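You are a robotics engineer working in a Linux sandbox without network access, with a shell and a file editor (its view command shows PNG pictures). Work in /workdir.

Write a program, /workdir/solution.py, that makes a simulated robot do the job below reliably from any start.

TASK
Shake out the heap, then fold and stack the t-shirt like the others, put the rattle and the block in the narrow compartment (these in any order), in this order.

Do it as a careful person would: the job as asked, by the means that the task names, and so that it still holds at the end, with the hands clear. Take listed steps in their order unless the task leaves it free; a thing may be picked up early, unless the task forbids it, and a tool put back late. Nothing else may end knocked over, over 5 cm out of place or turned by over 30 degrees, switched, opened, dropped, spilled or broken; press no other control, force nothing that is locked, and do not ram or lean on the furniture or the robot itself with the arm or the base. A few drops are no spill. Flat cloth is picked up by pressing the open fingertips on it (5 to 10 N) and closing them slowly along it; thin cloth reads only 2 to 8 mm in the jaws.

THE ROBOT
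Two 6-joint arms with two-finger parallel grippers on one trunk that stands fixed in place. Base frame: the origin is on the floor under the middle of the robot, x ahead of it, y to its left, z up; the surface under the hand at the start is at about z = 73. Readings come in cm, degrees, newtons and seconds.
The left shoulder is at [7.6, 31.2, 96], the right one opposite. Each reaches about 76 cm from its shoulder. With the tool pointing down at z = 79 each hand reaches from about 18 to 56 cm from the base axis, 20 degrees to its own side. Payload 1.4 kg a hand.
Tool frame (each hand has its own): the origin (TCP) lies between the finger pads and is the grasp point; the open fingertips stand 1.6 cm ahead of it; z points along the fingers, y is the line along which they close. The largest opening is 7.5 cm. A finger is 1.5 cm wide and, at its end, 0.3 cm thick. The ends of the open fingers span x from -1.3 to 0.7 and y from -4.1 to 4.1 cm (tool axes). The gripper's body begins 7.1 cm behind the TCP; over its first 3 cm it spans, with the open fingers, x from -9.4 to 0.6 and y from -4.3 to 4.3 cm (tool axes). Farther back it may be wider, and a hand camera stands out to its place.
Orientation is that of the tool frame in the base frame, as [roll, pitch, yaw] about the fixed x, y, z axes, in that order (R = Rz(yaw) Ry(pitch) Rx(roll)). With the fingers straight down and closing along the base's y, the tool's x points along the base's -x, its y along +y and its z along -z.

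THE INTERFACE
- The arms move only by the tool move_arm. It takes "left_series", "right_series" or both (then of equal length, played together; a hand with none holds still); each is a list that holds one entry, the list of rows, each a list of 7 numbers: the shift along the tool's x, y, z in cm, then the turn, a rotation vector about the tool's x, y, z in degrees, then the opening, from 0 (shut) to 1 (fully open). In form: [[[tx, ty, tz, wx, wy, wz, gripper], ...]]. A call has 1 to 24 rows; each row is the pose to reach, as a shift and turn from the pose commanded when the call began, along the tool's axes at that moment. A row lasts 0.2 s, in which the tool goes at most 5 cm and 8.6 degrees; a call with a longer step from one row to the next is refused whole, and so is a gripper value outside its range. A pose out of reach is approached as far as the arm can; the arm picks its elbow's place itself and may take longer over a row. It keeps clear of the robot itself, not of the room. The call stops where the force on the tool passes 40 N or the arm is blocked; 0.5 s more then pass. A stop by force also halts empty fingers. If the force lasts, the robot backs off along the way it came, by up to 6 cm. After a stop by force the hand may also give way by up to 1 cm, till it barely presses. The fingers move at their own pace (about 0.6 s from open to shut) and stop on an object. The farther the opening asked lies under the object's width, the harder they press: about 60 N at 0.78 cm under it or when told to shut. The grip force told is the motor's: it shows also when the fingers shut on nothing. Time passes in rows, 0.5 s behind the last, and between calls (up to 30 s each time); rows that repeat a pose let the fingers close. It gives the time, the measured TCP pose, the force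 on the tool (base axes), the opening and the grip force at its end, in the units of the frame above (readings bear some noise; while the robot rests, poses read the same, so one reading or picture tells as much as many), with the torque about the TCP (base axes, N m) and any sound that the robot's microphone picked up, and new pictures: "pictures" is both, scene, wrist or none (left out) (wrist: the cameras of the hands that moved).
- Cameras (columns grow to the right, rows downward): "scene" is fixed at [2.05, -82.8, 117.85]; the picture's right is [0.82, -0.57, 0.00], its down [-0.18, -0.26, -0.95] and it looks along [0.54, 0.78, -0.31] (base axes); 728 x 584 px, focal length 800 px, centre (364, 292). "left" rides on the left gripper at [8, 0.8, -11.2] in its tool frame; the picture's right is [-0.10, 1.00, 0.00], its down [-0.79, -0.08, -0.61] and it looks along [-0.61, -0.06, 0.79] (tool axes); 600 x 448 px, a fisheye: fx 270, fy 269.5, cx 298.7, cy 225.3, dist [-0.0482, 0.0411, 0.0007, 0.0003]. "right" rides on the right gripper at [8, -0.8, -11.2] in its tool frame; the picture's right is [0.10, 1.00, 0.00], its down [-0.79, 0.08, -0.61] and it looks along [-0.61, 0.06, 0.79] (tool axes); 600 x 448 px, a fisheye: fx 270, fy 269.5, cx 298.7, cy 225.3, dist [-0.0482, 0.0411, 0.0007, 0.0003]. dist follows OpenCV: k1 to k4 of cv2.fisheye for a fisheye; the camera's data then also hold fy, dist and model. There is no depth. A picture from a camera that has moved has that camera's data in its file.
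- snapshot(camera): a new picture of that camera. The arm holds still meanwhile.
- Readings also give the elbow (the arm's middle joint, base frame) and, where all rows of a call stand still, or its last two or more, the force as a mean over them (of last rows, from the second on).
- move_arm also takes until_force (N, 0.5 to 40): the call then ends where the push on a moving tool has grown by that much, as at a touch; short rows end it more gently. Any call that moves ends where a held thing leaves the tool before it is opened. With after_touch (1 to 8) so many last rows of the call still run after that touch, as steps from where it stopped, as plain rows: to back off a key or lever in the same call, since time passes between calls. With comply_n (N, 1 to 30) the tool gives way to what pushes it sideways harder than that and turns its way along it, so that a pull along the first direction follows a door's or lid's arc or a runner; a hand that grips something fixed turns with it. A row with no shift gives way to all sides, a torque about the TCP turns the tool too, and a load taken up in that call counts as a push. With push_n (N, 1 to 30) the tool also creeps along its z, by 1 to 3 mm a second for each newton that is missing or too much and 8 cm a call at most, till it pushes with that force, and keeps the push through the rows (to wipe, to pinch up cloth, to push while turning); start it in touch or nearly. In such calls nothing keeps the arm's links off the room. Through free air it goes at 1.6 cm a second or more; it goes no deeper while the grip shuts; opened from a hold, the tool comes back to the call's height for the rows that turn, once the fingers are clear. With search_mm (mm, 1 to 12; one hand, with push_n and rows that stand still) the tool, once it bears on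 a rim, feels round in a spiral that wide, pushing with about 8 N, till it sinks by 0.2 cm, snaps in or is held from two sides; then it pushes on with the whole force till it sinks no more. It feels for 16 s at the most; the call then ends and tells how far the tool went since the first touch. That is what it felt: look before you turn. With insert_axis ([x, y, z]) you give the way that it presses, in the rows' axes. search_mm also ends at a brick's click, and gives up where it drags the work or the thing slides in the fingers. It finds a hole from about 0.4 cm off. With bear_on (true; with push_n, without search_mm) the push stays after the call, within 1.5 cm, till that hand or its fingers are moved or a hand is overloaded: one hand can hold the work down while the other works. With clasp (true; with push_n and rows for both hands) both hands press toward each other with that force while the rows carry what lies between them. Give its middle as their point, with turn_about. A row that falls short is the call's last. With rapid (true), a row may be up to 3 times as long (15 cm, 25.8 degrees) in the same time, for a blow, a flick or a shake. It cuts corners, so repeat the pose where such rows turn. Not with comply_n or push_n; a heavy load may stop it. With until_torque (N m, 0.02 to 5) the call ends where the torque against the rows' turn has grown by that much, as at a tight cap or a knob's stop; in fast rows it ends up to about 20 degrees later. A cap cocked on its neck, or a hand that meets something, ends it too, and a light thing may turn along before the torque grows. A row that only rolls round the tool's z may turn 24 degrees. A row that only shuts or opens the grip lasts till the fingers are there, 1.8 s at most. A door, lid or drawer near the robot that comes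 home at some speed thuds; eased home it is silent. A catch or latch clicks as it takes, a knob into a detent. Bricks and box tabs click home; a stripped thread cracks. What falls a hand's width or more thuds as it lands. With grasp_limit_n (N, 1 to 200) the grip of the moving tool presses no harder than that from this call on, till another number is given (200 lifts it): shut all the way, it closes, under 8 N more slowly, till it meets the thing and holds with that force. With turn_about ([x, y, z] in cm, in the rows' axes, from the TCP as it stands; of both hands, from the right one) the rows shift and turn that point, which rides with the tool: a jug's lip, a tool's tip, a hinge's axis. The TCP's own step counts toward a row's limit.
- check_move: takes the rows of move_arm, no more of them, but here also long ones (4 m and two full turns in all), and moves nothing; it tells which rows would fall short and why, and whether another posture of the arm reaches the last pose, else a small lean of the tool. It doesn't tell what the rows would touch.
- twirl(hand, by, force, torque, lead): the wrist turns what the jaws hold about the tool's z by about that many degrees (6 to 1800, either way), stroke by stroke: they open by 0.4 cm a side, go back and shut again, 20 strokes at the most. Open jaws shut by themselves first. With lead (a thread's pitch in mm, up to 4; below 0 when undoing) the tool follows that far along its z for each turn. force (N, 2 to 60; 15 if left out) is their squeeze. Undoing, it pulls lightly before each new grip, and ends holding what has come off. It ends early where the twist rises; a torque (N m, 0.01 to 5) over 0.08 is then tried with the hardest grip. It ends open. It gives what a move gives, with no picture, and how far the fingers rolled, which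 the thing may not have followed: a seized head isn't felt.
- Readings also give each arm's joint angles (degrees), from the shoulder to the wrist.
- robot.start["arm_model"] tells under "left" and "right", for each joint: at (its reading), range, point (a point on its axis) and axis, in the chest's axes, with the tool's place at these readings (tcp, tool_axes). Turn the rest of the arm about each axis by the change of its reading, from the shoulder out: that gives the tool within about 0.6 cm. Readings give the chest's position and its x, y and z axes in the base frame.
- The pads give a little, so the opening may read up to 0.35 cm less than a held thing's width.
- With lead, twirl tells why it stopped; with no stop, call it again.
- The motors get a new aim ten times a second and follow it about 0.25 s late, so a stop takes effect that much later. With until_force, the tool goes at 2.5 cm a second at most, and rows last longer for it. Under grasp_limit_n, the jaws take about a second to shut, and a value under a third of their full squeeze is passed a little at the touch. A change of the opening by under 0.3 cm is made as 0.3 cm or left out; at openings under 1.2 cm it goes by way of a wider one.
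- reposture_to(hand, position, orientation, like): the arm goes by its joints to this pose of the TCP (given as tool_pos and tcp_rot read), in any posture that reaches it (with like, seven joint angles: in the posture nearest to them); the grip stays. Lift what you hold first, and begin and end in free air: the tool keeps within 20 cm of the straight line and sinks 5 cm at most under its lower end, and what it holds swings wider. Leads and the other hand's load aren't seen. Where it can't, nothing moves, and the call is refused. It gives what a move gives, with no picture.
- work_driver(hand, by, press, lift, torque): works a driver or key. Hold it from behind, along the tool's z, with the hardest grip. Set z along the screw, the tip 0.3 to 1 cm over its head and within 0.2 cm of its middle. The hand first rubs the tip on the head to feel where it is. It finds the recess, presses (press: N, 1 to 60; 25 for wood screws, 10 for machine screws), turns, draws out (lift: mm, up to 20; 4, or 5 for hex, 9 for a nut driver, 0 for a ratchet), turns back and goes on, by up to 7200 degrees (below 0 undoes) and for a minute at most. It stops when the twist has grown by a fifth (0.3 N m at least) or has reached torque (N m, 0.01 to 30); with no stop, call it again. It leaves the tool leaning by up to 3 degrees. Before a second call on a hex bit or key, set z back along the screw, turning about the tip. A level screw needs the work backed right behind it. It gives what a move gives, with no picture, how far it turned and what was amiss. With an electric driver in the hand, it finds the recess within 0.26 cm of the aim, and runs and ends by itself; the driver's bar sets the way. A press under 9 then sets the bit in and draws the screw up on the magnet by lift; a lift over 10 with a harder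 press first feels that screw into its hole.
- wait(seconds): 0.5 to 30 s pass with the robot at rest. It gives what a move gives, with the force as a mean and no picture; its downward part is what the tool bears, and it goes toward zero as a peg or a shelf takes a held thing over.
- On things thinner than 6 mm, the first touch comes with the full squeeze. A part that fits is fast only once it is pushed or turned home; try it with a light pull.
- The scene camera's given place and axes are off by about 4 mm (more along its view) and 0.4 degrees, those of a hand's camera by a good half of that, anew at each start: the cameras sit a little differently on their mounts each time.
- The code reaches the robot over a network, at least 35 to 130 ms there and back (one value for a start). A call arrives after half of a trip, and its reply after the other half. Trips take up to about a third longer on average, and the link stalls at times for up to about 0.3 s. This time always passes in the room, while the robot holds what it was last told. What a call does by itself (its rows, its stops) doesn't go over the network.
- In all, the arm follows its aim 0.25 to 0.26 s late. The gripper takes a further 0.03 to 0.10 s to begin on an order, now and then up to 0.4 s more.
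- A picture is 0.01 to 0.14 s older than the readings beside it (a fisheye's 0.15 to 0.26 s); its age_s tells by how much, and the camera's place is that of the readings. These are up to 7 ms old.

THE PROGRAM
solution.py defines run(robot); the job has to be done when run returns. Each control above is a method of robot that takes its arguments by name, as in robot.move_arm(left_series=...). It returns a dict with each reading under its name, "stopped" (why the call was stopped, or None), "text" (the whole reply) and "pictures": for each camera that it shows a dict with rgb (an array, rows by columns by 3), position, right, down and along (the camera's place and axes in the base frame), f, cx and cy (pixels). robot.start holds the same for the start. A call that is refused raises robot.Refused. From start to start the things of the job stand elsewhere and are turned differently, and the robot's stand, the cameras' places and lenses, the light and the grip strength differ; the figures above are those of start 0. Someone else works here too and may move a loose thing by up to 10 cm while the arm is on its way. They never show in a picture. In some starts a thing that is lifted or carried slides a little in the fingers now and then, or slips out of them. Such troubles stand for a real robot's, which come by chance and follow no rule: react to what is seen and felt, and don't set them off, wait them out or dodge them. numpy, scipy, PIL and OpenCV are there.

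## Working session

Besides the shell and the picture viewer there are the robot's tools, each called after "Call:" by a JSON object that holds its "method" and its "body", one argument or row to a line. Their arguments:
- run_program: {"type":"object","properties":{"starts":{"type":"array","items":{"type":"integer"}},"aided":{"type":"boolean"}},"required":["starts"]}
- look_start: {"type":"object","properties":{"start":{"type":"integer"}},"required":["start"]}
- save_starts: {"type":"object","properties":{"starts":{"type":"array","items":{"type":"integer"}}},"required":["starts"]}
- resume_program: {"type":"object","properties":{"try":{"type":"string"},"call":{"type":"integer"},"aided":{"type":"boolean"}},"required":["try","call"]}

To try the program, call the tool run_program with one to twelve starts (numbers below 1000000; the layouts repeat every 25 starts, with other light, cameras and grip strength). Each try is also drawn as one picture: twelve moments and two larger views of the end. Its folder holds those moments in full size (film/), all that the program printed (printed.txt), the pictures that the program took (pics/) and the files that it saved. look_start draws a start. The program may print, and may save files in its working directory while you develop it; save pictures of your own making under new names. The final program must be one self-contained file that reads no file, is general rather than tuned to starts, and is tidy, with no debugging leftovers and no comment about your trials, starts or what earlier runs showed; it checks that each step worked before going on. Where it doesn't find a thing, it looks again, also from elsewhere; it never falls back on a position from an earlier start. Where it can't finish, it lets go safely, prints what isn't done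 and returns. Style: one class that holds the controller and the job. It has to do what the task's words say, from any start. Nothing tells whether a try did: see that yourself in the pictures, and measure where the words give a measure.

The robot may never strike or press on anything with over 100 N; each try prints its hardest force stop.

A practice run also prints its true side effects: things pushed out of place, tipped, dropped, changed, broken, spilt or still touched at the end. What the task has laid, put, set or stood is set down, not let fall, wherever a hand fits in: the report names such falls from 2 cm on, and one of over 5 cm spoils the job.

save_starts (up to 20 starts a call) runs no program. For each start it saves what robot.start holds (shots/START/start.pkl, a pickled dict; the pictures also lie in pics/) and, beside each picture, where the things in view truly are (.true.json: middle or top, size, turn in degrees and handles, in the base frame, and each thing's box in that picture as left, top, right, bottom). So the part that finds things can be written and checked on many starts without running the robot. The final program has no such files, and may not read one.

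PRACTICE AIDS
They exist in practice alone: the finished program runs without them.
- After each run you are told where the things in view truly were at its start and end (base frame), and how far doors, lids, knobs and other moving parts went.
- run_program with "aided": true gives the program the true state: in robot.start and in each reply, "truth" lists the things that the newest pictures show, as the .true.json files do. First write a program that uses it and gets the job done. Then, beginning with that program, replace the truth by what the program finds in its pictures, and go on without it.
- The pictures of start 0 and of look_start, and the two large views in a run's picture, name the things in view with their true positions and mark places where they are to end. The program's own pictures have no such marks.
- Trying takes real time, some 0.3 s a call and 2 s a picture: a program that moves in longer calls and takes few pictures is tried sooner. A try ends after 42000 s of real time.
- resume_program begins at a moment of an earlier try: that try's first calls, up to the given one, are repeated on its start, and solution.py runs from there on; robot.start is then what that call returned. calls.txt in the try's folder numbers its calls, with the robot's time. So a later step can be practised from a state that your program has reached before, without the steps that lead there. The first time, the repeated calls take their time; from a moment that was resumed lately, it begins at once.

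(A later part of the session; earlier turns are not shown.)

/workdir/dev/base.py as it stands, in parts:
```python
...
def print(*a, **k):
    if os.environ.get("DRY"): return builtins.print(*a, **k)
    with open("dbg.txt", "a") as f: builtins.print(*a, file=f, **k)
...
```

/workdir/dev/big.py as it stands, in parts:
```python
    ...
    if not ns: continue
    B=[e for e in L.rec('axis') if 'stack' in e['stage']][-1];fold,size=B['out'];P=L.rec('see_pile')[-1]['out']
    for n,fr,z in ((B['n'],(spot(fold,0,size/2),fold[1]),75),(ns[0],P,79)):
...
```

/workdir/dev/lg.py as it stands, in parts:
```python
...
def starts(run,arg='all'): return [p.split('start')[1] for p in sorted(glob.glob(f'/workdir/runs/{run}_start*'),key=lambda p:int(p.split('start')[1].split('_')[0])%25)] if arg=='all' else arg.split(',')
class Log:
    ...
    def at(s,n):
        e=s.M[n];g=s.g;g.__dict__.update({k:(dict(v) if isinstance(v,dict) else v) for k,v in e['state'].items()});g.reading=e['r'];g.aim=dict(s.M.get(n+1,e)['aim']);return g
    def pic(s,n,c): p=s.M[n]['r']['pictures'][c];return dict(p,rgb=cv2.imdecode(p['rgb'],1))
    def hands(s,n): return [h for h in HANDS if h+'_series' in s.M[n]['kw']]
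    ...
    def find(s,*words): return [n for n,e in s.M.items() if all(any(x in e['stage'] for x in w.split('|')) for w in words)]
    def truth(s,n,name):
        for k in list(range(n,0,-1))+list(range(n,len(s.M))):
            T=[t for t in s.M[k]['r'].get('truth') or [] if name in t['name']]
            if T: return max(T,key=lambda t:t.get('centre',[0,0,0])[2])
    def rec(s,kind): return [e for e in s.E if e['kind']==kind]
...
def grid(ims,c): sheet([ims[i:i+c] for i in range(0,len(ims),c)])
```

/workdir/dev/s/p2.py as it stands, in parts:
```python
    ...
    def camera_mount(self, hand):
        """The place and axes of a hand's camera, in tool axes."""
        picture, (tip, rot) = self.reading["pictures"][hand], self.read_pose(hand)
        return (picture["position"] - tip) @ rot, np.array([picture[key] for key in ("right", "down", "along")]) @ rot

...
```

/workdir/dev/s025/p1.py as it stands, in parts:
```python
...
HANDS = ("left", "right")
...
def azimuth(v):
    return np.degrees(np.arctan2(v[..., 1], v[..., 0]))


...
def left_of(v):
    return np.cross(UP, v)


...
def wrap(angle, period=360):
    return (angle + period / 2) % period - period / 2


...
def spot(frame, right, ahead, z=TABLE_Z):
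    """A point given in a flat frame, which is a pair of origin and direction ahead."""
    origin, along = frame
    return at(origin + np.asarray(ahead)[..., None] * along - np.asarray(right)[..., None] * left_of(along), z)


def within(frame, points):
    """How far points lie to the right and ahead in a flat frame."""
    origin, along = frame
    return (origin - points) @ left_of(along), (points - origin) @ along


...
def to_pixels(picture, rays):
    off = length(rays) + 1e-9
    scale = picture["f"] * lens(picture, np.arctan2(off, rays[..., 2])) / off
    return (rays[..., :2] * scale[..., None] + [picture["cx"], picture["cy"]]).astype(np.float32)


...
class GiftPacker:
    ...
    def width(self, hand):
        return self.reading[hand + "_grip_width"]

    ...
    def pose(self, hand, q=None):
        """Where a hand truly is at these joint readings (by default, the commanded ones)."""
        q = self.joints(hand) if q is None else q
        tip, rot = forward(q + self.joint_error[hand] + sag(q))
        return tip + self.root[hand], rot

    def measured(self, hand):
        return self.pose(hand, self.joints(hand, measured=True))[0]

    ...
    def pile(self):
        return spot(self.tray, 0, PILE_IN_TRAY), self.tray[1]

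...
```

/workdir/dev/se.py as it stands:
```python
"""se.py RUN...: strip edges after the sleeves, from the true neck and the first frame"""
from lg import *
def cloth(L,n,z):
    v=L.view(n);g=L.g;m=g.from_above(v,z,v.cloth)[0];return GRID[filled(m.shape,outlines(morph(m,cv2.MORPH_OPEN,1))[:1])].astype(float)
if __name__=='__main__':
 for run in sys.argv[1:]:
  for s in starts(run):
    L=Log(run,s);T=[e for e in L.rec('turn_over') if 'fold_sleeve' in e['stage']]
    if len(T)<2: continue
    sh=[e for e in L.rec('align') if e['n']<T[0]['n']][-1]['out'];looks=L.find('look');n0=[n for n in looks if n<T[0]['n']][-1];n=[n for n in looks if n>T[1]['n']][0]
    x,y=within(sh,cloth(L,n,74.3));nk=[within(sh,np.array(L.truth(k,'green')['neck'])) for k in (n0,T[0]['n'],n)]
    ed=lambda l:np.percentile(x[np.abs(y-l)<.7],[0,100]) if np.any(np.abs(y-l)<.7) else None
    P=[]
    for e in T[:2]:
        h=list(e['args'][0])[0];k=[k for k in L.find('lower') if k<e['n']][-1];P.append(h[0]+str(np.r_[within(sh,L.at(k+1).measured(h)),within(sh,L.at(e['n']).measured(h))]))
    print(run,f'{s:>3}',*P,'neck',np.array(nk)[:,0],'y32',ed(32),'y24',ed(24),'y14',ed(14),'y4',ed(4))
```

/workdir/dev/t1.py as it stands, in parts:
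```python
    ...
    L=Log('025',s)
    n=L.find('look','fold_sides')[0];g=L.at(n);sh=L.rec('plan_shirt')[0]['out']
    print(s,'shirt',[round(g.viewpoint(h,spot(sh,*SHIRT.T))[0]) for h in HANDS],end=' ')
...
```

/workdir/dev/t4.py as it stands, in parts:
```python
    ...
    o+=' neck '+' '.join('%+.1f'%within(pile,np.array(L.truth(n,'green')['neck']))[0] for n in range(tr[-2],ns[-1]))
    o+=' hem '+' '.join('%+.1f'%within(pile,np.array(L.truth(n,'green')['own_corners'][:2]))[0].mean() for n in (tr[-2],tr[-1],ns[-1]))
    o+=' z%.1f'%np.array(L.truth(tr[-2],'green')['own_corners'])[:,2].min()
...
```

View /tmp/v.png

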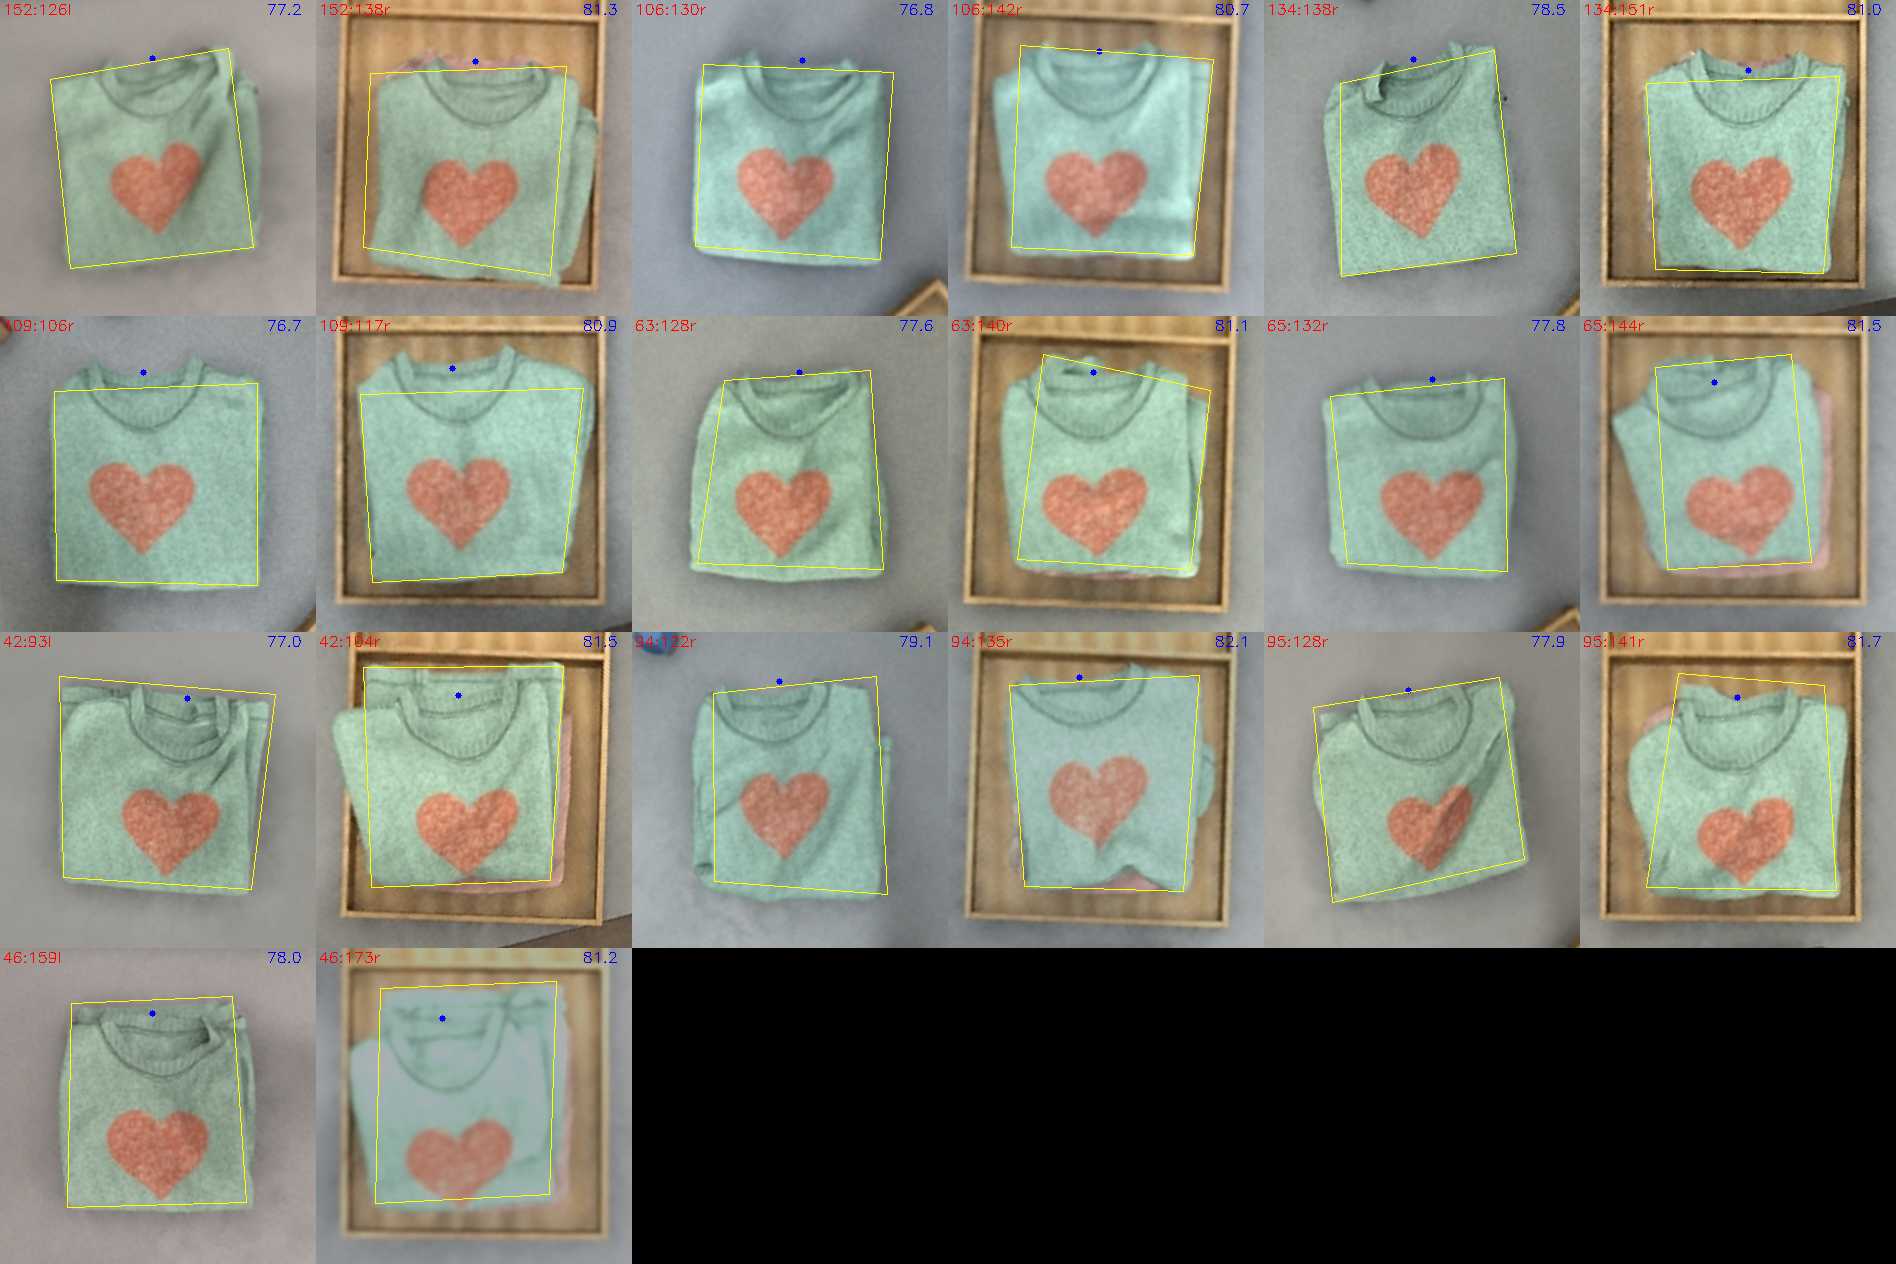

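```bash
cd /workdir/dev; cat > t5.py <<'E'
from lg import *
for run in sys.argv[1].split(','):
  for s in starts(run):
    L=Log(run,s);ns=[n for n in L.find('stack') if 'stack' in L.M[n]['stage']]
    B=[e for e in L.rec('axis') if 'stack' in e['stage']]
    if not B: continue
    fold,size=B[-1]['out'];pile=L.rec('see_pile')[-1]['out']
    p=[n for n in ns if L.M[n]['stage'][-2:]==['pinch','jaws']][-1];tr=[n for n in ns if L.M[n]['stage'][-1]=='stack' and n>p]
    if not tr: continue
    w=[n for n in ns if L.M[n]['stage'][-1]=='release'][-1]
    nk=lambda n:np.array(within(pile,np.array(L.truth(n,'green')['neck'])))
    hm=lambda n:np.array(within(pile,np.array(L.truth(n,'green')['own_corners'][:2]).mean(0)))
    g=L.at(w-1);R=[g.pose(h)[1] for h in HANDS]
    T=L.truth(B[-1]['n'],'green');d0=within(fold,np.array(T['neck']))[1]-within(fold,np.array(T['own_corners'][:2]).mean(0))[1]
    o=f"{run} {s:>3} {size:.1f} over {d0:+.1f} {(nk(w-1)-hm(w-1))[1]:+.1f} {(nk(w)-hm(w))[1]:+.1f} neck {nk(w-1)} d{nk(w)-nk(w-1)} dhem{hm(w)-hm(w-1)} z"+'/'.join('%.1f'%g.measured(h)[2] for h in HANDS)
    o+=' y'+'/'.join('%.1f'%within(pile,g.measured(h))[1] for h in HANDS)
    o+=' jaw yaw'+'/'.join('%+.0f'%wrap(azimuth(r[:,1])-azimuth(pile[1]),180) for r in R)+' pitch'+'/'.join('%+.0f'%np.degrees(np.arcsin(r[2,1]*np.sign(r[:,1]@pile[1]))) for r in R)
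    o+=' lean'+'/'.join('%+.0f'%np.degrees(np.arcsin(r[:,2]@left_of(pile[1]))) for r in R)
    print(o)
E
python t5.py 023,024,025 | cut -c1-260
```

```text
023  28 18.8 over +1.4 -1.3 -1.1 neck [-3.8  8.1] d[ 0.7 -0.1] dhem[ 0.3 -0.3] z79.1/79.3 y-3.7/-4.0 jaw yaw+0/-14 pitch+2/-21 lean-41/+42
023  32 19.0 over +0.9 -2.6 -2.8 neck [-0.5  9.9] d[ 0.4 -0.2] dhem[0. 0.] z79.0/79.6 y-3.8/-3.3 jaw yaw+0/+0 pitch-0/-0 lean-34/+34
023  33 19.8 over +3.0 +3.7 +3.1 neck [-0.1  9.6] d[ 0.8 -0.8] dhem[ 0.4 -0.1] z79.3/79.0 y-4.2/-4.0 jaw yaw-5/-5 pitch+4/+0 lean-48/+2
023  35 19.2 over -4.8 -5.6 -6.5 neck [4.9 4.2] d[ 0.4 -1.1] dhem[ 0.1 -0.1] z79.0/78.8 y-3.8/-4.0 jaw yaw-2/-30 pitch+20/-7 lean-47/-6
023  36 18.0 over +0.3 -3.4 -3.1 neck [0.1 7.8] d[-0.9 -0.2] dhem[-0.8 -0.5] z79.0/79.0 y-3.3/-3.7 jaw yaw+0/-15 pitch-0/+0 lean-34/+33
023  41 19.3 over +2.0 +2.7 +2.3 neck [-2.9  9.9] d[-0.3 -0.5] dhem[ 0.  -0.1] z79.3/79.2 y-3.7/-4.2 jaw yaw+0/-15 pitch+2/-17 lean-41/+26
023  44 20.6 over +2.0 -1.8 -1.7 neck [-1.1  8.1] d[-0.1 -0.1] dhem[-0.3 -0.2] z79.1/78.9 y-4.3/-4.4 jaw yaw+1/-5 pitch+7/+0 lean-46/+2
023  70 20.0 over +1.8 +1.5 +1.5 neck [0.4 9.7] d[0. 0.] dhem[0. 0.] z80.4/79.6 y-7.8/-6.7 jaw yaw+2/-15 pitch+11/-12 lean-33/+36
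024  76 19.2 over +4.2 +3.1 +3.0 neck [-1.4 10.2] d[-0.3 -0.3] dhem[ 0.  -0.1] z78.9/79.1 y-4.9/-4.6 jaw yaw+0/+0 pitch+6/+0 lean-38/+34
024  53 20.7 over +4.2 +3.2 +2.9 neck [2.3 9.5] d[ 0.3 -1.3] dhem[ 0.1 -0.9] z79.4/79.4 y-5.6/-5.2 jaw yaw+0/-15 pitch+2/-7 lean-41/+35
024  54 20.4 over +5.2 +3.4 +2.4 neck [-0.2  9.2] d[-1.1 -1.7] dhem[-0.3 -0.7] z80.4/79.1 y-4.8/-5.1 jaw yaw-7/+25 pitch-19/+0 lean-64/-27
024  81 19.5 over +3.9 +2.2 +1.9 neck [ 3.3 10.6] d[ 0.1 -0.8] dhem[ 0.3 -0.6] z79.2/78.9 y-4.8/-5.3 jaw yaw+0/-10 pitch+3/-0 lean-48/+26
024  58 21.4 over +5.7 +8.6 +7.4 neck [-0.  10.7] d[ 0.1 -1.5] dhem[ 0.  -0.3] z79.5/79.0 y-5.7/-5.6 jaw yaw-4/+0 pitch+7/-6 lean-54/-2
024  60 21.8 over +6.9 +7.8 +7.2 neck [-0.6 10.7] d[ 0.7 -0.9] dhem[ 0.  -0.3] z79.3/79.1 y-6.0/-6.4 jaw yaw+11/-20 pitch-12/-11 lean-55/+16
024  37 19.9 over +2.6 +1.2 +0.4 neck [-0.8  9.1] d[-0.3 -1.1] dhem[-0.1 -0.3] z79.4/79.2 y-5.0/-5.4 jaw yaw+10/-0 pitch+1/-12 lean-40/+22
024  64 19.6 over +1.5 +0.3 -0.3 neck [-1.4  9.5] d[ 0.2 -0.8] dhem[-0.  -0.2] z79.4/78.9 y-4.6/-4.9 jaw yaw-0/-0 pitch-0/+6 lean-34/+37
024  66 19.6 over +4.4 +3.0 +2.7 neck [-1.6  9.4] d[ 0.7 -0.5] dhem[ 0.2 -0.2] z79.0/79.3 y-4.9/-4.8 jaw yaw+0/-15 pitch+2/-7 lean-41/+36
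024  69 22.3 over -2.9 -1.2 -2.8 neck [3.7 7.4] d[-2.  -1.7] dhem[-0.6 -0.1] z79.8/78.9 y-6.5/-6.5 jaw yaw-9/+26 pitch-20/-7 lean-64/-16
024  73 19.8 over +2.9 +1.3 +1.3 neck [-2.9  9.6] d[ 0.8 -0.5] dhem[ 0.5 -0.4] z78.7/79.1 y-5.2/-4.9 jaw yaw+0/-0 pitch+6/+0 lean-38/+34
025 152 20.2 over +3.8 +4.3 +4.1 neck [-0.4 10.1] d[ 0.5 -1.6] dhem[ 0.3 -1.4] z79.4/79.5 y-5.2/-5.5 jaw yaw+0/+2 pitch+2/-25 lean-41/+28
025 106 19.1 over +2.6 +1.5 +1.0 neck [-0.  10.3] d[-0.6 -0.9] dhem[-0.2 -0.4] z79.1/79.1 y-4.7/-4.7 jaw yaw+0/-10 pitch+3/-0 lean-48/+26
025 134 20.8 over +4.2 +2.6 +1.8 neck [1.3 8.9] d[-0.4 -1.2] dhem[-0.2 -0.4] z79.5/79.4 y-5.4/-6.1 jaw yaw+0/+0 pitch+4/-7 lean-40/+34
025 109 20.9 over +5.2 +3.6 +3.1 neck [-1.1 10. ] d[-0.8 -0.7] dhem[-0.4 -0.2] z79.2/79.2 y-5.4/-6.2 jaw yaw+0/+0 pitch-0/-0 lean-34/+34
025  63 19.2 over +3.2 +0.5 -0.2 neck [-0.4  9.9] d[-0.7 -0.9] dhem[-0.3 -0.1] z79.3/79.0 y-4.6/-4.8 jaw yaw-10/-15 pitch+4/+0 lean-47/+13
025  65 18.0 over +2.3 +0.0 -0.8 neck [-1.4  9.6] d[-0.7 -1.4] dhem[-0.  -0.7] z79.2/79.6 y-4.0/-3.5 jaw yaw-5/-13 pitch+4/+2 lean-48/+26
025  42 18.6 over -1.1 -1.3 -2.6 neck [-0.5  9.7] d[-0.9 -1.4] dhem[-0.1 -0. ] z79.0/78.9 y-4.5/-4.6 jaw yaw+0/-0 pitch-0/+6 lean-34/+37
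025  94 19.7 over +3.3 +4.0 +4.0 neck [-2.2 10. ] d[-0.1 -0. ] dhem[ 0. -0.] z79.2/79.0 y-5.0/-5.0 jaw yaw-5/-30 pitch+4/+0 lean-48/+19
025  95 19.7 over +0.6 +0.6 +0.4 neck [0.6 9.3] d[-0.6 -1.1] dhem[-0.5 -0.8] z79.3/78.9 y-4.8/-5.2 jaw yaw+1/-10 pitch+7/-0 lean-54/+18
025  46 18.7 over +1.3 -1.4 -2.1 neck [-1.6  9.1] d[-1.2 -1.3] dhem[-0.8 -0.6] z79.4/79.0 y-4.4/-4.6 jaw yaw-0/+0 pitch-0/+0 lean-34/+34
```

```bash
cd /workdir/dev; cat > hf.py <<'E'
"""hf.py RUNS: the half fold: fingertips and true neck in the strip's frame (0 = shoulder end), and the bundle's extent"""
from lg import *
for run in sys.argv[1].split(','):
  for s in starts(run):
    L=Log(run,s);A=[e for e in L.rec('axis') if 'fold' in e['stage']];B=[e for e in L.rec('axis') if 'stack' in e['stage']]
    if not B: continue
    top,size=A[-1]['out'];ns=[n for n in L.M if 'fold' in L.M[n]['stage'] and n>A[-1]['n']];o=f'{run} {s:>3} len {size:.1f}'
    def st(n): g=L.at(n);return np.array([within(top,g.measured(h)) for h in HANDS])
    def nk(n): return np.array(within(top,np.array(L.truth(n,'green')['neck'])))
    def hm(n): return np.array(within(top,np.array(L.truth(n,'green')['own_corners'][:2]).mean(0)))
    p=[n for n in ns if L.M[n]['stage'][-2:]==['pinch','jaws']];t=[n for n in ns if 'turn_over' in L.M[n]['stage']][-1];b,bs=B[0]['out'];g=L.at(p[-1])
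    o+=f" n{nk(A[-1]['n'])} x{len(p)} w{g.width('left')}/{g.width('right')} rel{nk(p[-1])-st(p[-1]).mean(0)} | over f{st(t).mean(0)-[0,size]} rel{nk(t)-st(t).mean(0)} | rls{nk(B[0]['n'])-nk(t)} end{nk(B[0]['n'])-[0,size]} dhem{hm(B[0]['n'])-hm(A[-1]['n'])} crease {size-within(top,b[0])[1]:.1f} size {bs:.1f}"
    print(o)
E
python hf.py 024,025 | cut -c1-260; diff s024/p3.py s025/p3.py | grep -n "size - "
```

```text
024  76 len 37.9 n[-0.9  2.4] x1 w0.36/0.39 rel[-0.4 -1.8] | over f[-0.7 -4.6] rel[ 0.6 -1.1] | rls[-0.8  6.1] end[-0.9  0.4] dhem[ 0.2 -1.2] crease 17.9 size 19.2
024  53 len 39.7 n[1.6 2.6] x1 w0.3/0.24 rel[ 1.2 -2.4] | over f[ 0.6 -4.3] rel[ 1.1 -1.1] | rls[-0.2  4.9] end[ 1.6 -0.4] dhem[-0.2 -1.4] crease 20.1 size 20.7
024  54 len 38.8 n[0.3 1.6] x2 w0.23/0.32 rel[ 1.1 -1.9] | over f[-0.4 -4.4] rel[ 1.3 -0.8] | rls[-1.8  5.3] end[-0.9  0.2] dhem[-0.5 -0.9] crease 19.7 size 20.4
024  81 len 37.7 n[2.  1.3] x1 w0.43/0.31 rel[ 2.  -2.1] | over f[-0.5 -4.4] rel[ 3.1 -1. ] | rls[-0.3  4.8] end[ 2.3 -0.6] dhem[ 1.2 -0.5] crease 19.5 size 19.5
024  58 len 39.3 n[-0.1  2.4] x1 w0.25/0.34 rel[ 0.5 -2. ] | over f[-0.5 -4.4] rel[ 1.4 -0.7] | rls[-1.4  7.8] end[-0.4  2.8] dhem[ 0.4 -0. ] crease 17.0 size 21.4
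024  60 len 38.3 n[0.1 1.5] x2 w0.29/0.38 rel[ 0.4 -2.4] | over f[-0.1 -4.3] rel[ 0.6 -2. ] | rls[-2.2  8.5] end[-1.8  2.1] dhem[-0.5 -2.9] crease 19.2 size 21.8
024  37 len 37.9 n[-1.   1.7] x1 w0.43/0.29 rel[-0.4 -1.5] | over f[-0.5 -5. ] rel[-0.4  0.7] | rls[0.4 4.6] end[-0.4  0.3] dhem[0.4 0.6] crease 17.5 size 19.9
024  64 len 39.4 n[0.  2.3] x1 w0.34/0.29 rel[-0.4 -1.5] | over f[-0.3 -4.4] rel[ 0.2 -0.2] | rls[-0.3  2.6] end[-0.4 -2.1] dhem[ 0.5 -1.1] crease 20.6 size 19.6
024  66 len 37.6 n[-0.8  1.6] x1 w0.26/0.47 rel[-0.6 -2. ] | over f[ 0.1 -4.4] rel[-1.1 -1.2] | rls[-0.7  5. ] end[-1.7 -0.7] dhem[-0.6 -1. ] crease 18.7 size 19.6
024  69 len 36.7 n[1.7 1.2] x1 w0.32/0.25 rel[ 2.7 -2.1] | over f[-0.4 -4.3] rel[ 3.3 -1.5] | rls[-0.4  1.4] end[ 2.5 -4.4] dhem[-1.6  0.1] crease 20.0 size 22.3
024  73 len 38.9 n[-1.8  2.1] x1 w0.26/0.41 rel[-1.5 -0.8] | over f[-0.4 -4.7] rel[-1.6 -0.6] | rls[-0.7  4.8] end[-2.7 -0.5] dhem[-0.3 -0.5] crease 19.2 size 19.8
025 152 len 37.9 n[1.4 1.9] x1 w0.34/0.44 rel[ 1.1 -1.8] | over f[ 0.3 -4.3] rel[ 1.3 -1.1] | rls[-1.1  4.9] end[ 0.5 -0.6] dhem[ 0.7 -1.5] crease 19.4 size 20.2
025 106 len 38.5 n[1.  1.2] x1 w0.24/0.28 rel[ 0.9 -2.5] | over f[ 0.3 -4.1] rel[ 0.9 -2.3] | rls[-0.1  4.7] end[ 1.1 -1.7] dhem[ 1.1 -1.5] crease 19.9 size 19.1
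025 134 len 38.0 n[-0.2  1.9] x2 w0.32/0.36 rel[ 1.8 -1.2] | over f[-0.4 -4.5] rel[ 1.5 -1.5] | rls[-2.   6.3] end[-0.9  0.3] dhem[-0.3 -0.8] crease 18.8 size 20.8
025 109 len 38.6 n[-0.8  1.4] x1 w0.39/0.36 rel[ 0.3 -2.2] | over f[-0.1 -4.6] rel[-0.4 -2.1] | rls[-1.   7.9] end[-1.5  1.1] dhem[ 0.1 -0.6] crease 18.3 size 20.9
025  63 len 38.2 n[0.3 1.9] x1 w0.22/0.25 rel[ 1.4 -0.6] | over f[-0.4 -4.4] rel[ 1.4 -0.1] | rls[-0.5  3.9] end[ 0.5 -0.7] dhem[0.8 1. ] crease 19.3 size 19.2
025  65 len 37.8 n[0.1 1.8] x1 w0.2/0.31 rel[ 0.3 -1.2] | over f[-0.3 -4.3] rel[ 1.1 -0.7] | rls[-0.4  3.5] end[ 0.4 -1.6] dhem[-0.1 -1. ] crease 18.9 size 18.0
025  42 len 38.8 n[0.8 2.2] x1 w0.25/0.2 rel[ 1.3 -1.7] | over f[-0.4 -4.6] rel[1.8 0.4] | rls[0.3 1.3] end[ 1.6 -2.9] dhem[-0.5 -1.6] crease 20.3 size 18.6
025  94 len 39.1 n[-1.1  1.9] x1 w0.28/0.39 rel[-1.2 -1.1] | over f[-0.2 -4.3] rel[-1.6 -0.5] | rls[-0.2  5.8] end[-2.   0.9] dhem[-0.3 -1.2] crease 18.4 size 19.7
025  95 len 38.1 n[0.2 1.9] x1 w0.25/0.35 rel[ 0.2 -1.5] | over f[-0.3 -4.4] rel[ 0.6 -0.3] | rls[-0.5  4.5] end[-0.1 -0.2] dhem[-0.4 -0.2] crease 18.8 size 19.7
025  46 len 39.2 n[-1.9  2.7] x2 w0.28/0.2 rel[-0.8  0.9] | over f[ 1.  -4.5] rel[-2. -0.] | rls[0.5 4.3] end[-0.6 -0.3] dhem[-0.5  1.6] crease 17.9 size 18.7
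```

```bash
cd /workdir/dev; cat > t6.py <<'E'
from lg import *
from se import cloth
R=[];ims=[]
for run in sys.argv[1].split(','):
  for s in starts(run):
    L=Log(run,s);u=lambda a:[n for n in a if n+1 not in a];f=u(L.find('look','fold_sides'))
    if len(f)<2 or s=='69': continue
    sh=[e for e in L.rec('align') if e['n']<=f[0]][-1]['out']
    nk=lambda n:np.array(within(sh,np.array(L.truth(n,'green')['neck'])))
    ts=[n for n in L.find('turn_over','fold_sleeve') if n<f[1]];ts=u(ts);rl=[n for n in L.find('fold_sleeve') if L.M[n]['stage'][-1]=='release' and n<f[1]]
    x,y=within(sh,cloth(L,f[1],73.8));k=nk(f[1]);e=[np.percentile(x[np.abs(y-k[1]+d)<.5],[0,100]) for d in (4.5,10,18)]
    x0,y0=within(sh,cloth(L,f[0],73.8));cf=np.percentile(x0[np.abs(y0-27)<2],[0,100])
    ps=[[m for m in L.find('pinch','jaws') if m<t][-1] for t in ts];px=[];w=[]
    for p in ps: g=L.at(p);h=L.hands(p)[0];px.append(within(sh,g.measured(h))[0]);w.append(g.width(h))
    print(f"{run} {s:>3} neck{nk(f[0])} cuffs{cf} p{np.array(px)} w{w} moves {nk(rl[0])[0]-nk(f[0])[0]:+.1f} {k[0]-nk(rl[0])[0]:+.1f} edges-neck",*(v-k[0] for v in e))
    R.append([nk(f[0])[0],cf.mean(),nk(rl[0])[0]-nk(f[0])[0],k[0]-nk(rl[0])[0],*(e[0]-k[0]),k[0]-e[0].mean()])
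    for n in f[:2]:
        im,P=L.top(n,(spot(sh,0,30),sh[1]),73.7,24,316);cv2.circle(im,P(np.array(L.truth(n,'green')['neck'])),2,(0,0,255),-1);cv2.putText(im,s,(2,88),0,.5,(255,0,0),1);ims.append(im[72:240])
R=np.array(R);np.set_printoptions(precision=2);print(R.mean(0),R.std(0));print(np.corrcoef(R.T));grid(ims,6)
E
python t6.py 024,025 | cut -c1-200
```

```text
024  76 neck[ 0.5 34.1] cuffs[-21.4  22.7] p[-20.3  21.4] w[0.22, 0.2] moves -0.9 +0.6 edges-neck [-8.7  8.8] [-8.3  8.4] [-8.1  8.4]
024  53 neck[-1.2 35.5] cuffs[-22.2  22.6] p[-21.1  20.6] w[0.21, 0.21] moves -0.5 +0.9 edges-neck [-7.3  9.3] [-7.5  8.5] [-8.1  7.8]
024  54 neck[-1.1 36.7] cuffs[-23.   21.1] p[-21.8  17.6] w[0.19, 0.27] moves -1.1 +2.1 edges-neck [-7.7  9.3] [-7.9  9.1] [-8.   8.5]
024  81 neck[-2.  36.3] cuffs[-23.5  21.4] p[-22.3  17. ] w[0.31, 0.43] moves -1.0 +0.6 edges-neck [-6.4 11.4] [-6.  10.8] [-5.3 10.4]
024  58 neck[-1.1 35.4] cuffs[-22.3  21.8] p[-21.5  20.5] w[0.21, 0.21] moves -0.8 +0.5 edges-neck [-8.2  9.8] [-8.   9.5] [-7.6  9.8]
024  60 neck[-0.9 36.9] cuffs[-21.7  21.4] p[-20.4  17.7] w[0.21, 0.22] moves -0.3 +1.1 edges-neck [-8.4  8.8] [-8.6  8.2] [-8.7  7.6]
024  37 neck[-0.1 36.4] cuffs[-23.4  20.7] p[-22.1  19.3] w[0.25, 0.22] moves -1.9 +0.6 edges-neck [-9.1 10.5] [-8.8  9.6] [-7.8  9.5]
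024  64 neck[-0.9 35.5] cuffs[-22.7  21.9] p[-20.9  20.5] w[0.27, 0.23] moves -0.6 +1.3 edges-neck [-7.8  8.8] [-7.7  8.1] [-7.9  8.1]
024  66 neck[ 1.2 36.6] cuffs[-20.3  23.7] p[-18.7  20.1] w[0.21, 0.34] moves -1.1 +1.0 edges-neck [-9.5  7.9] [-9.1  7.4] [-10.    6.7]
024  73 neck[-0.5 36. ] cuffs[-22.3  21.7] p[-20.9  20.1] w[0.15, 0.3] moves -0.2 +0.5 edges-neck [-10.3   7.9] [-9.9  7.3] [-10.3   7.1]
025  50 neck[-0.8 36. ] cuffs[-22.5  21.8] p[-21.6  20.3] w[0.2, 0.28] moves -0.7 +0.9 edges-neck [-7.4  9.3] [-7.4  8.9] [-7.8  8.4]
025 152 neck[-1.2 35.1] cuffs[-22.7  21.5] p[-20.7  19.8] w[0.26, 0.26] moves -0.5 +0.1 edges-neck [-7.4  9.8] [-7.1  9.7] [-7. 10.]
025 106 neck[-1.2 36.6] cuffs[-23.   21.8] p[-21.7  19.3] w[0.2, 0.24] moves -0.7 +1.5 edges-neck [-7.4  9.4] [-7.6  8.7] [-8.1  8. ]
025 134 neck[-0.6 35.9] cuffs[-23.1  21.8] p[-21.4  20.5] w[0.2, 0.24] moves -0.5 +0.6 edges-neck [-8.2  8.7] [-8.   8.3] [-7.5  8.1]
025 109 neck[ 0.8 37. ] cuffs[-21.9  19.3] p[-20.6  16.1] w[0.18, 0.33] moves -0.6 +0.4 edges-neck [-10.2   8.4] [-9.8  7.7] [-10.    6.9]
025  63 neck[-2.  36.2] cuffs[-22.4  21. ] p[-21.3  19.1] w[0.22, 0.29] moves -0.3 +0.8 edges-neck [-6.7  8.9] [-6.7  9. ] [-7.   9.7]
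025  65 neck[-1.1 35.2] cuffs[-21.6  21.7] p[-20.5  18.1] w[0.22, 0.46] moves -0.1 +1.6 edges-neck [-8.2  9. ] [-8.7  8.6] [-9.7  7.8]
025  42 neck[-0.7 35.3] cuffs[-22.8  22.2] p[-20.8  20.6] w[0.29, 0.18] moves -1.4 +0.8 edges-neck [-6.7  9.9] [-6.5  9.3] [-6.9  9.4]
025  94 neck[-0.8 36.3] cuffs[-21.8  22.3] p[-20.5  20.1] w[0.22, 0.25] moves -0.3 +1.2 edges-neck [-8.8  7.5] [-8.9  7.4] [-8.9  7. ]
025  95 neck[-1.4 35.9] cuffs[-22.4  21.7] p[-21.2  18.4] w[0.18, 0.35] moves -0.3 +0.4 edges-neck [-8.1  9.5] [-7.8  9.7] [-7.5 10. ]
025  46 neck[-0.6 35.8] cuffs[-23.3  22.2] p[-20.7  20.6] w[0.22, 0.2] moves -1.1 +1.3 edges-neck [-7.8  9.2] [-7.4  8.6] [-7.5  8. ]
[-0.74 -0.34 -0.71  0.9  -8.11  9.15 -0.52] [0.78 0.66 0.44 0.46 1.03 0.87 0.85]
[[ 1.    0.42 -0.33 -0.12 -0.74 -0.47  0.69]
 [ 0.42  1.    0.13  0.11 -0.19 -0.52  0.38]
 [-0.33  0.13  1.   -0.03 -0.09 -0.5   0.31]
 [-0.12  0.11 -0.03  1.    0.18 -0.18 -0.02]
 [-0.74 -0.19 -0.09  0.18  1.    0.6  -0.91]
 [-0.47 -0.52 -0.5  -0.18  0.6   1.   -0.88]
 [ 0.69  0.38  0.31 -0.02 -0.91 -0.88  1.  ]]
```

View /tmp/v.png

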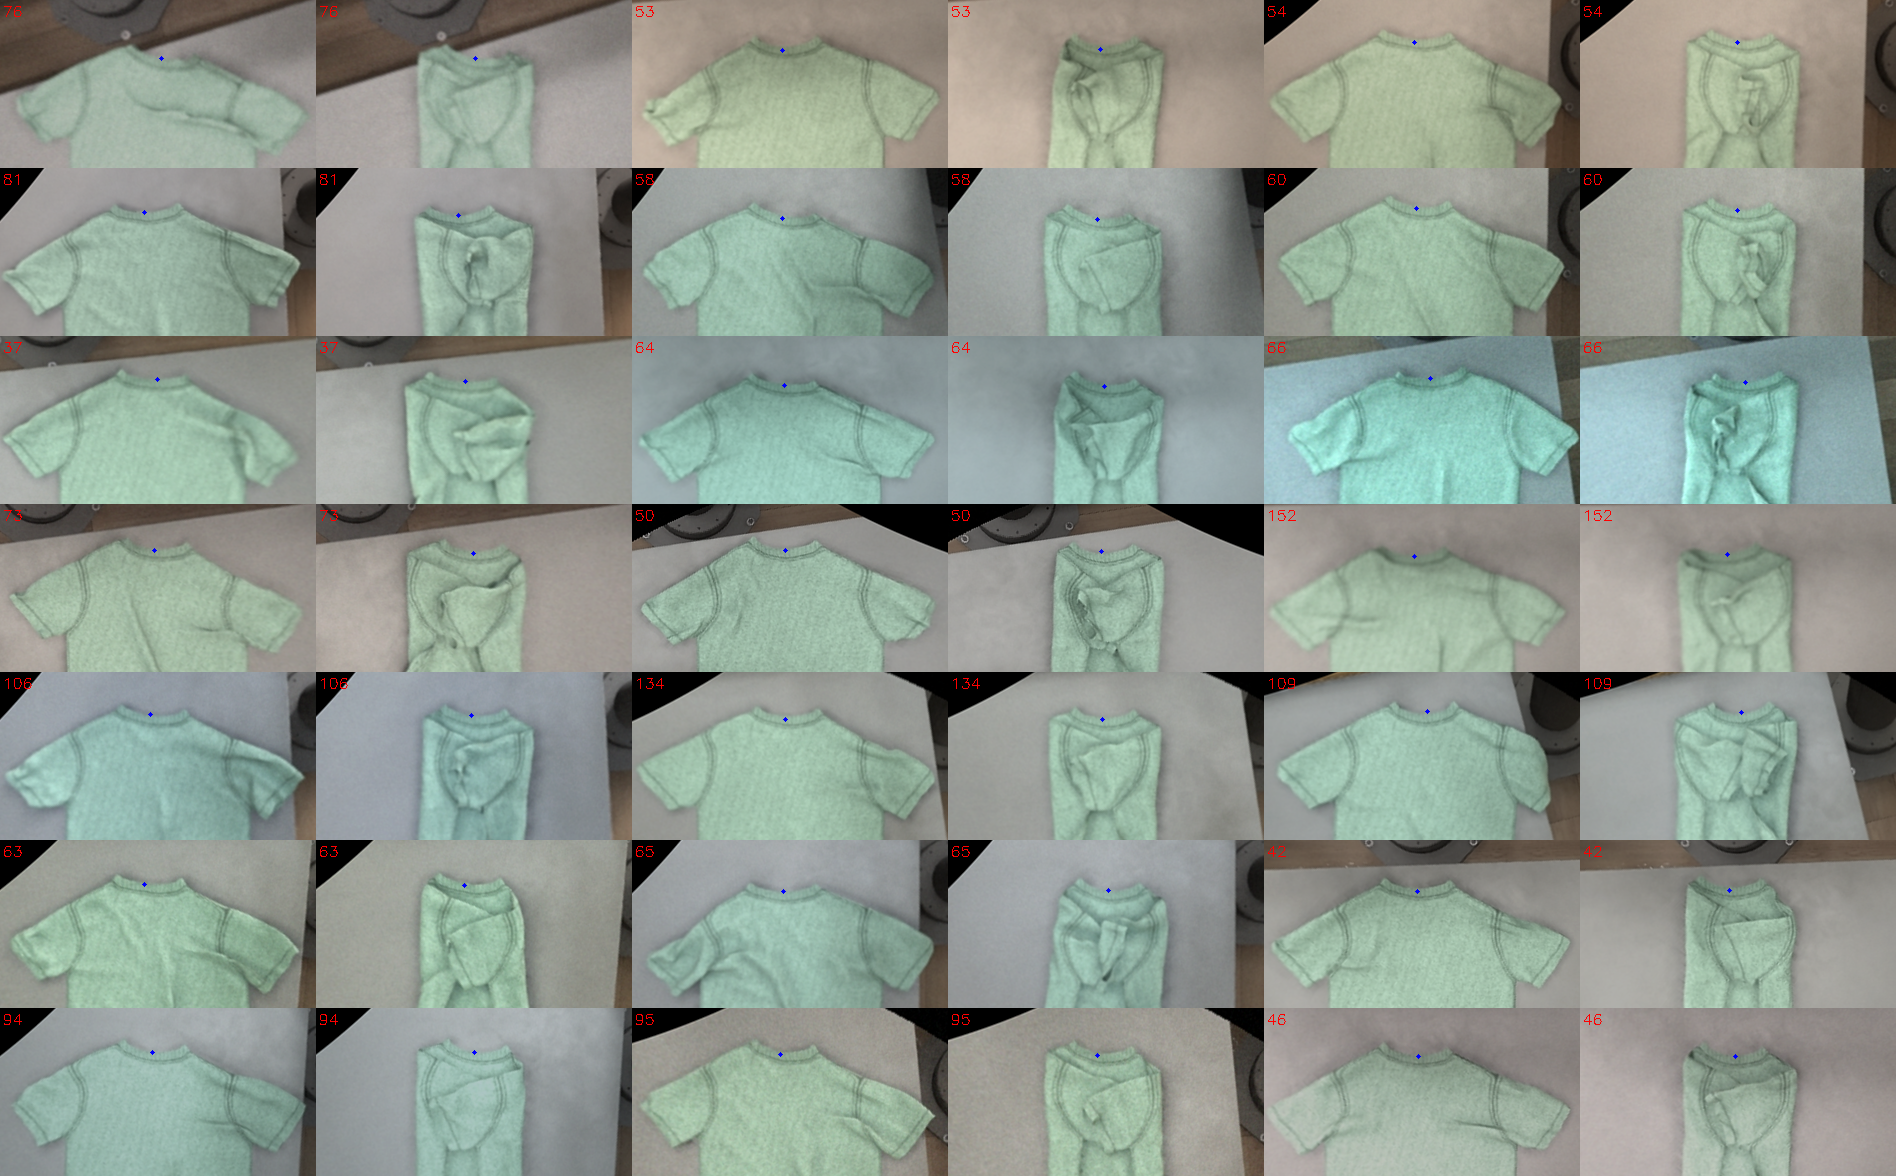

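```bash
cd /workdir/dev; cat > t7.py <<'E'
from lg import *
from se import cloth
D=[]
for run in sys.argv[1].split(','):
  for s in starts(run):
    L=Log(run,s);u=lambda a:[n for n in a if n+1 not in a];f=u(L.find('look','fold_sides'))
    if len(f)<2 or s=='69': continue
    sh=[e for e in L.rec('align') if e['n']<=f[0]][-1]['out']
    nk=lambda n:np.array(within(sh,np.array(L.truth(n,'green')['neck'])))
    D.append((s,[(within(sh,cloth(L,n,73.8)),nk(n)) for n in f[:2]]))
pickle.dump(D,open('/tmp/nk.pkl','wb'))
E
python t7.py 024,025; cat > t8.py <<'E'
from lg import *
D=pickle.load(open('/tmp/nk.pkl','rb'));R=[]
def prof(x,y,xs): return np.array([np.max(y[np.abs(x-p)<0.2],initial=0) for p in xs])
u=np.arange(-8,8.1,.25);M=np.median([prof(*d[0][0],u+d[0][1][0])-d[0][1][1] for s,d in D],0);M=(M+M[::-1])/2;print(M[32::2])
def notch(x,y,w):
    xs=np.arange(-12,12.1,.25);t=prof(x,y,xs);k=int(w*4);W=np.lib.stride_tricks.sliding_window_view(t,2*k+1)-M[32-k:33+k]
    res=np.polyfit(u[32-k:33+k],W.T,1,full=True)[1];c=xs[k:-k];res=res+1e3*(np.abs(c)>4);return c[res.argmin()],np.sqrt(res.min()/(2*k+1))
def cap(x,y,d): m=y>y.max()-d;return x[m].mean()
for s,d in D:
    (x,y),k=d[0];(x1,y1),k1=d[1];e=np.percentile(x1[np.abs(y1-k1[1]+4.5)<.5],[0,100]);a,b=notch(x,y,7),notch(x1,y1,5.5)
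    R.append([k[0],a[0],cap(x,y,4),k1[0],b[0],k1[0]-e.mean(),b[0]-e.mean()]);print(s,np.array(R[-1]),'%.2f %.2f'%(a[1],b[1]))
R=np.array(R);np.set_printoptions(precision=2);print(R.mean(0),R.std(0));print(np.corrcoef(R.T))
E
python t8.py
```

```text
[ 0.2  0.2  0.3  0.3  0.4  0.5  0.7  0.9  1.1  1.4  1.2  1.   0.6  0.3  0.1 -0.2 -0.5]
76 [ 0.5  1.  -2.6  0.2  0.8 -0.   0.5] 0.24 0.18
53 [-1.2 -0.8  0.2 -0.8 -0.2 -1.  -0.5] 0.16 0.19
54 [-1.1 -0.8 -1.6 -0.1  0.5 -0.8 -0.2] 0.13 0.12
81 [-2.  -1.8 -1.5 -2.4 -2.2 -2.5 -2.3] 0.12 0.11
58 [-1.1 -0.5 -3.1 -1.4 -1.  -0.8 -0.5] 0.12 0.12
60 [-0.9 -0.5 -2.1 -0.1  0.2 -0.2  0.1] 0.25 0.15
37 [-0.1 -1.  -2.2 -1.4 -2.  -0.7 -1.3] 0.16 0.14
64 [-0.9 -1.  -2.  -0.2 -0.2 -0.5 -0.6] 0.14 0.15
66 [1.2 1.5 2.6 1.1 1.5 0.8 1.2] 0.17 0.16
73 [-0.5 -0.8 -2.5 -0.1 -0.2  1.2  1.1] 0.12 0.11
50 [-0.8 -1.  -1.5 -0.6 -0.5 -1.  -0.8] 0.17 0.15
152 [-1.2 -1.5 -2.3 -1.6 -2.  -1.2 -1.6] 0.18 0.11
106 [-1.2 -0.8 -2.  -0.3  0.  -1.  -0.7] 0.09 0.11
134 [-0.6 -0.5 -1.7 -0.5 -0.2 -0.3 -0. ] 0.10 0.13
109 [0.8 0.2 0.4 0.6 0.2 0.9 0.6] 0.23 0.21
63 [-2.  -1.2 -2.3 -1.5 -0.8 -1.1 -0.3] 0.19 0.09
65 [-1.1 -1.  -0.2  0.4  0.5 -0.4 -0.3] 0.10 0.16
42 [-0.7 -0.8 -1.3 -1.3 -1.2 -1.6 -1.6] 0.13 0.15
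94 [-0.8 -0.8 -2.7  0.1  0.2  0.6  0.8] 0.11 0.17
95 [-1.4 -1.2 -3.  -1.3 -0.8 -0.7 -0.2] 0.19 0.19
46 [-0.6 -1.  -1.8 -0.4 -0.8 -0.7 -1. ] 0.16 0.21
[-0.74 -0.67 -1.6  -0.54 -0.39 -0.52 -0.37] [0.78 0.74 1.31 0.83 0.93 0.85 0.89]
[[1.   0.86 0.51 0.7  0.53 0.69 0.55]
 [0.86 1.   0.51 0.73 0.74 0.63 0.69]
 [0.51 0.51 1.   0.49 0.45 0.23 0.23]
 [0.7  0.73 0.49 1.   0.92 0.8  0.8 ]
 [0.53 0.74 0.45 0.92 1.   0.68 0.83]
 [0.69 0.63 0.23 0.8  0.68 1.   0.91]
 [0.55 0.69 0.23 0.8  0.83 0.91 1.  ]]
```

```bash
cd /workdir/dev; cat > t9.py <<'E'
from lg import *
ims=[]
for a in sys.argv[1:]:
    run,s=a.split(':');L=Log(run,s);t=[n for n in L.find('turn_over') if L.M[n]['stage'][-2]=='fold'][-1];g=L.at(t)
    mid=(g.measured('left')+g.measured('right'))/2;way=L.rec('turn_over')[-1]['out'];c=mid-5*way
    for n in (t,):
        p=L.pic(n,'scene');u=to_pixels(p,(c-p['position'])@np.array([p['right'],p['down'],p['along']]).T)
        ims.append(cv2.resize(cv2.getRectSubPix(p['rgb'],(240,130),tuple(map(float,u))),(600,325),interpolation=cv2.INTER_CUBIC));cv2.putText(ims[-1],a,(2,14),0,.5,(255,0,0),1)
    for h in HANDS: ims.append(L.pic(t,h)['rgb'][:325])
grid(ims,3)
E
python t9.py 025:42 024:58 025:109 025:95
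```

```text
(no output)
```

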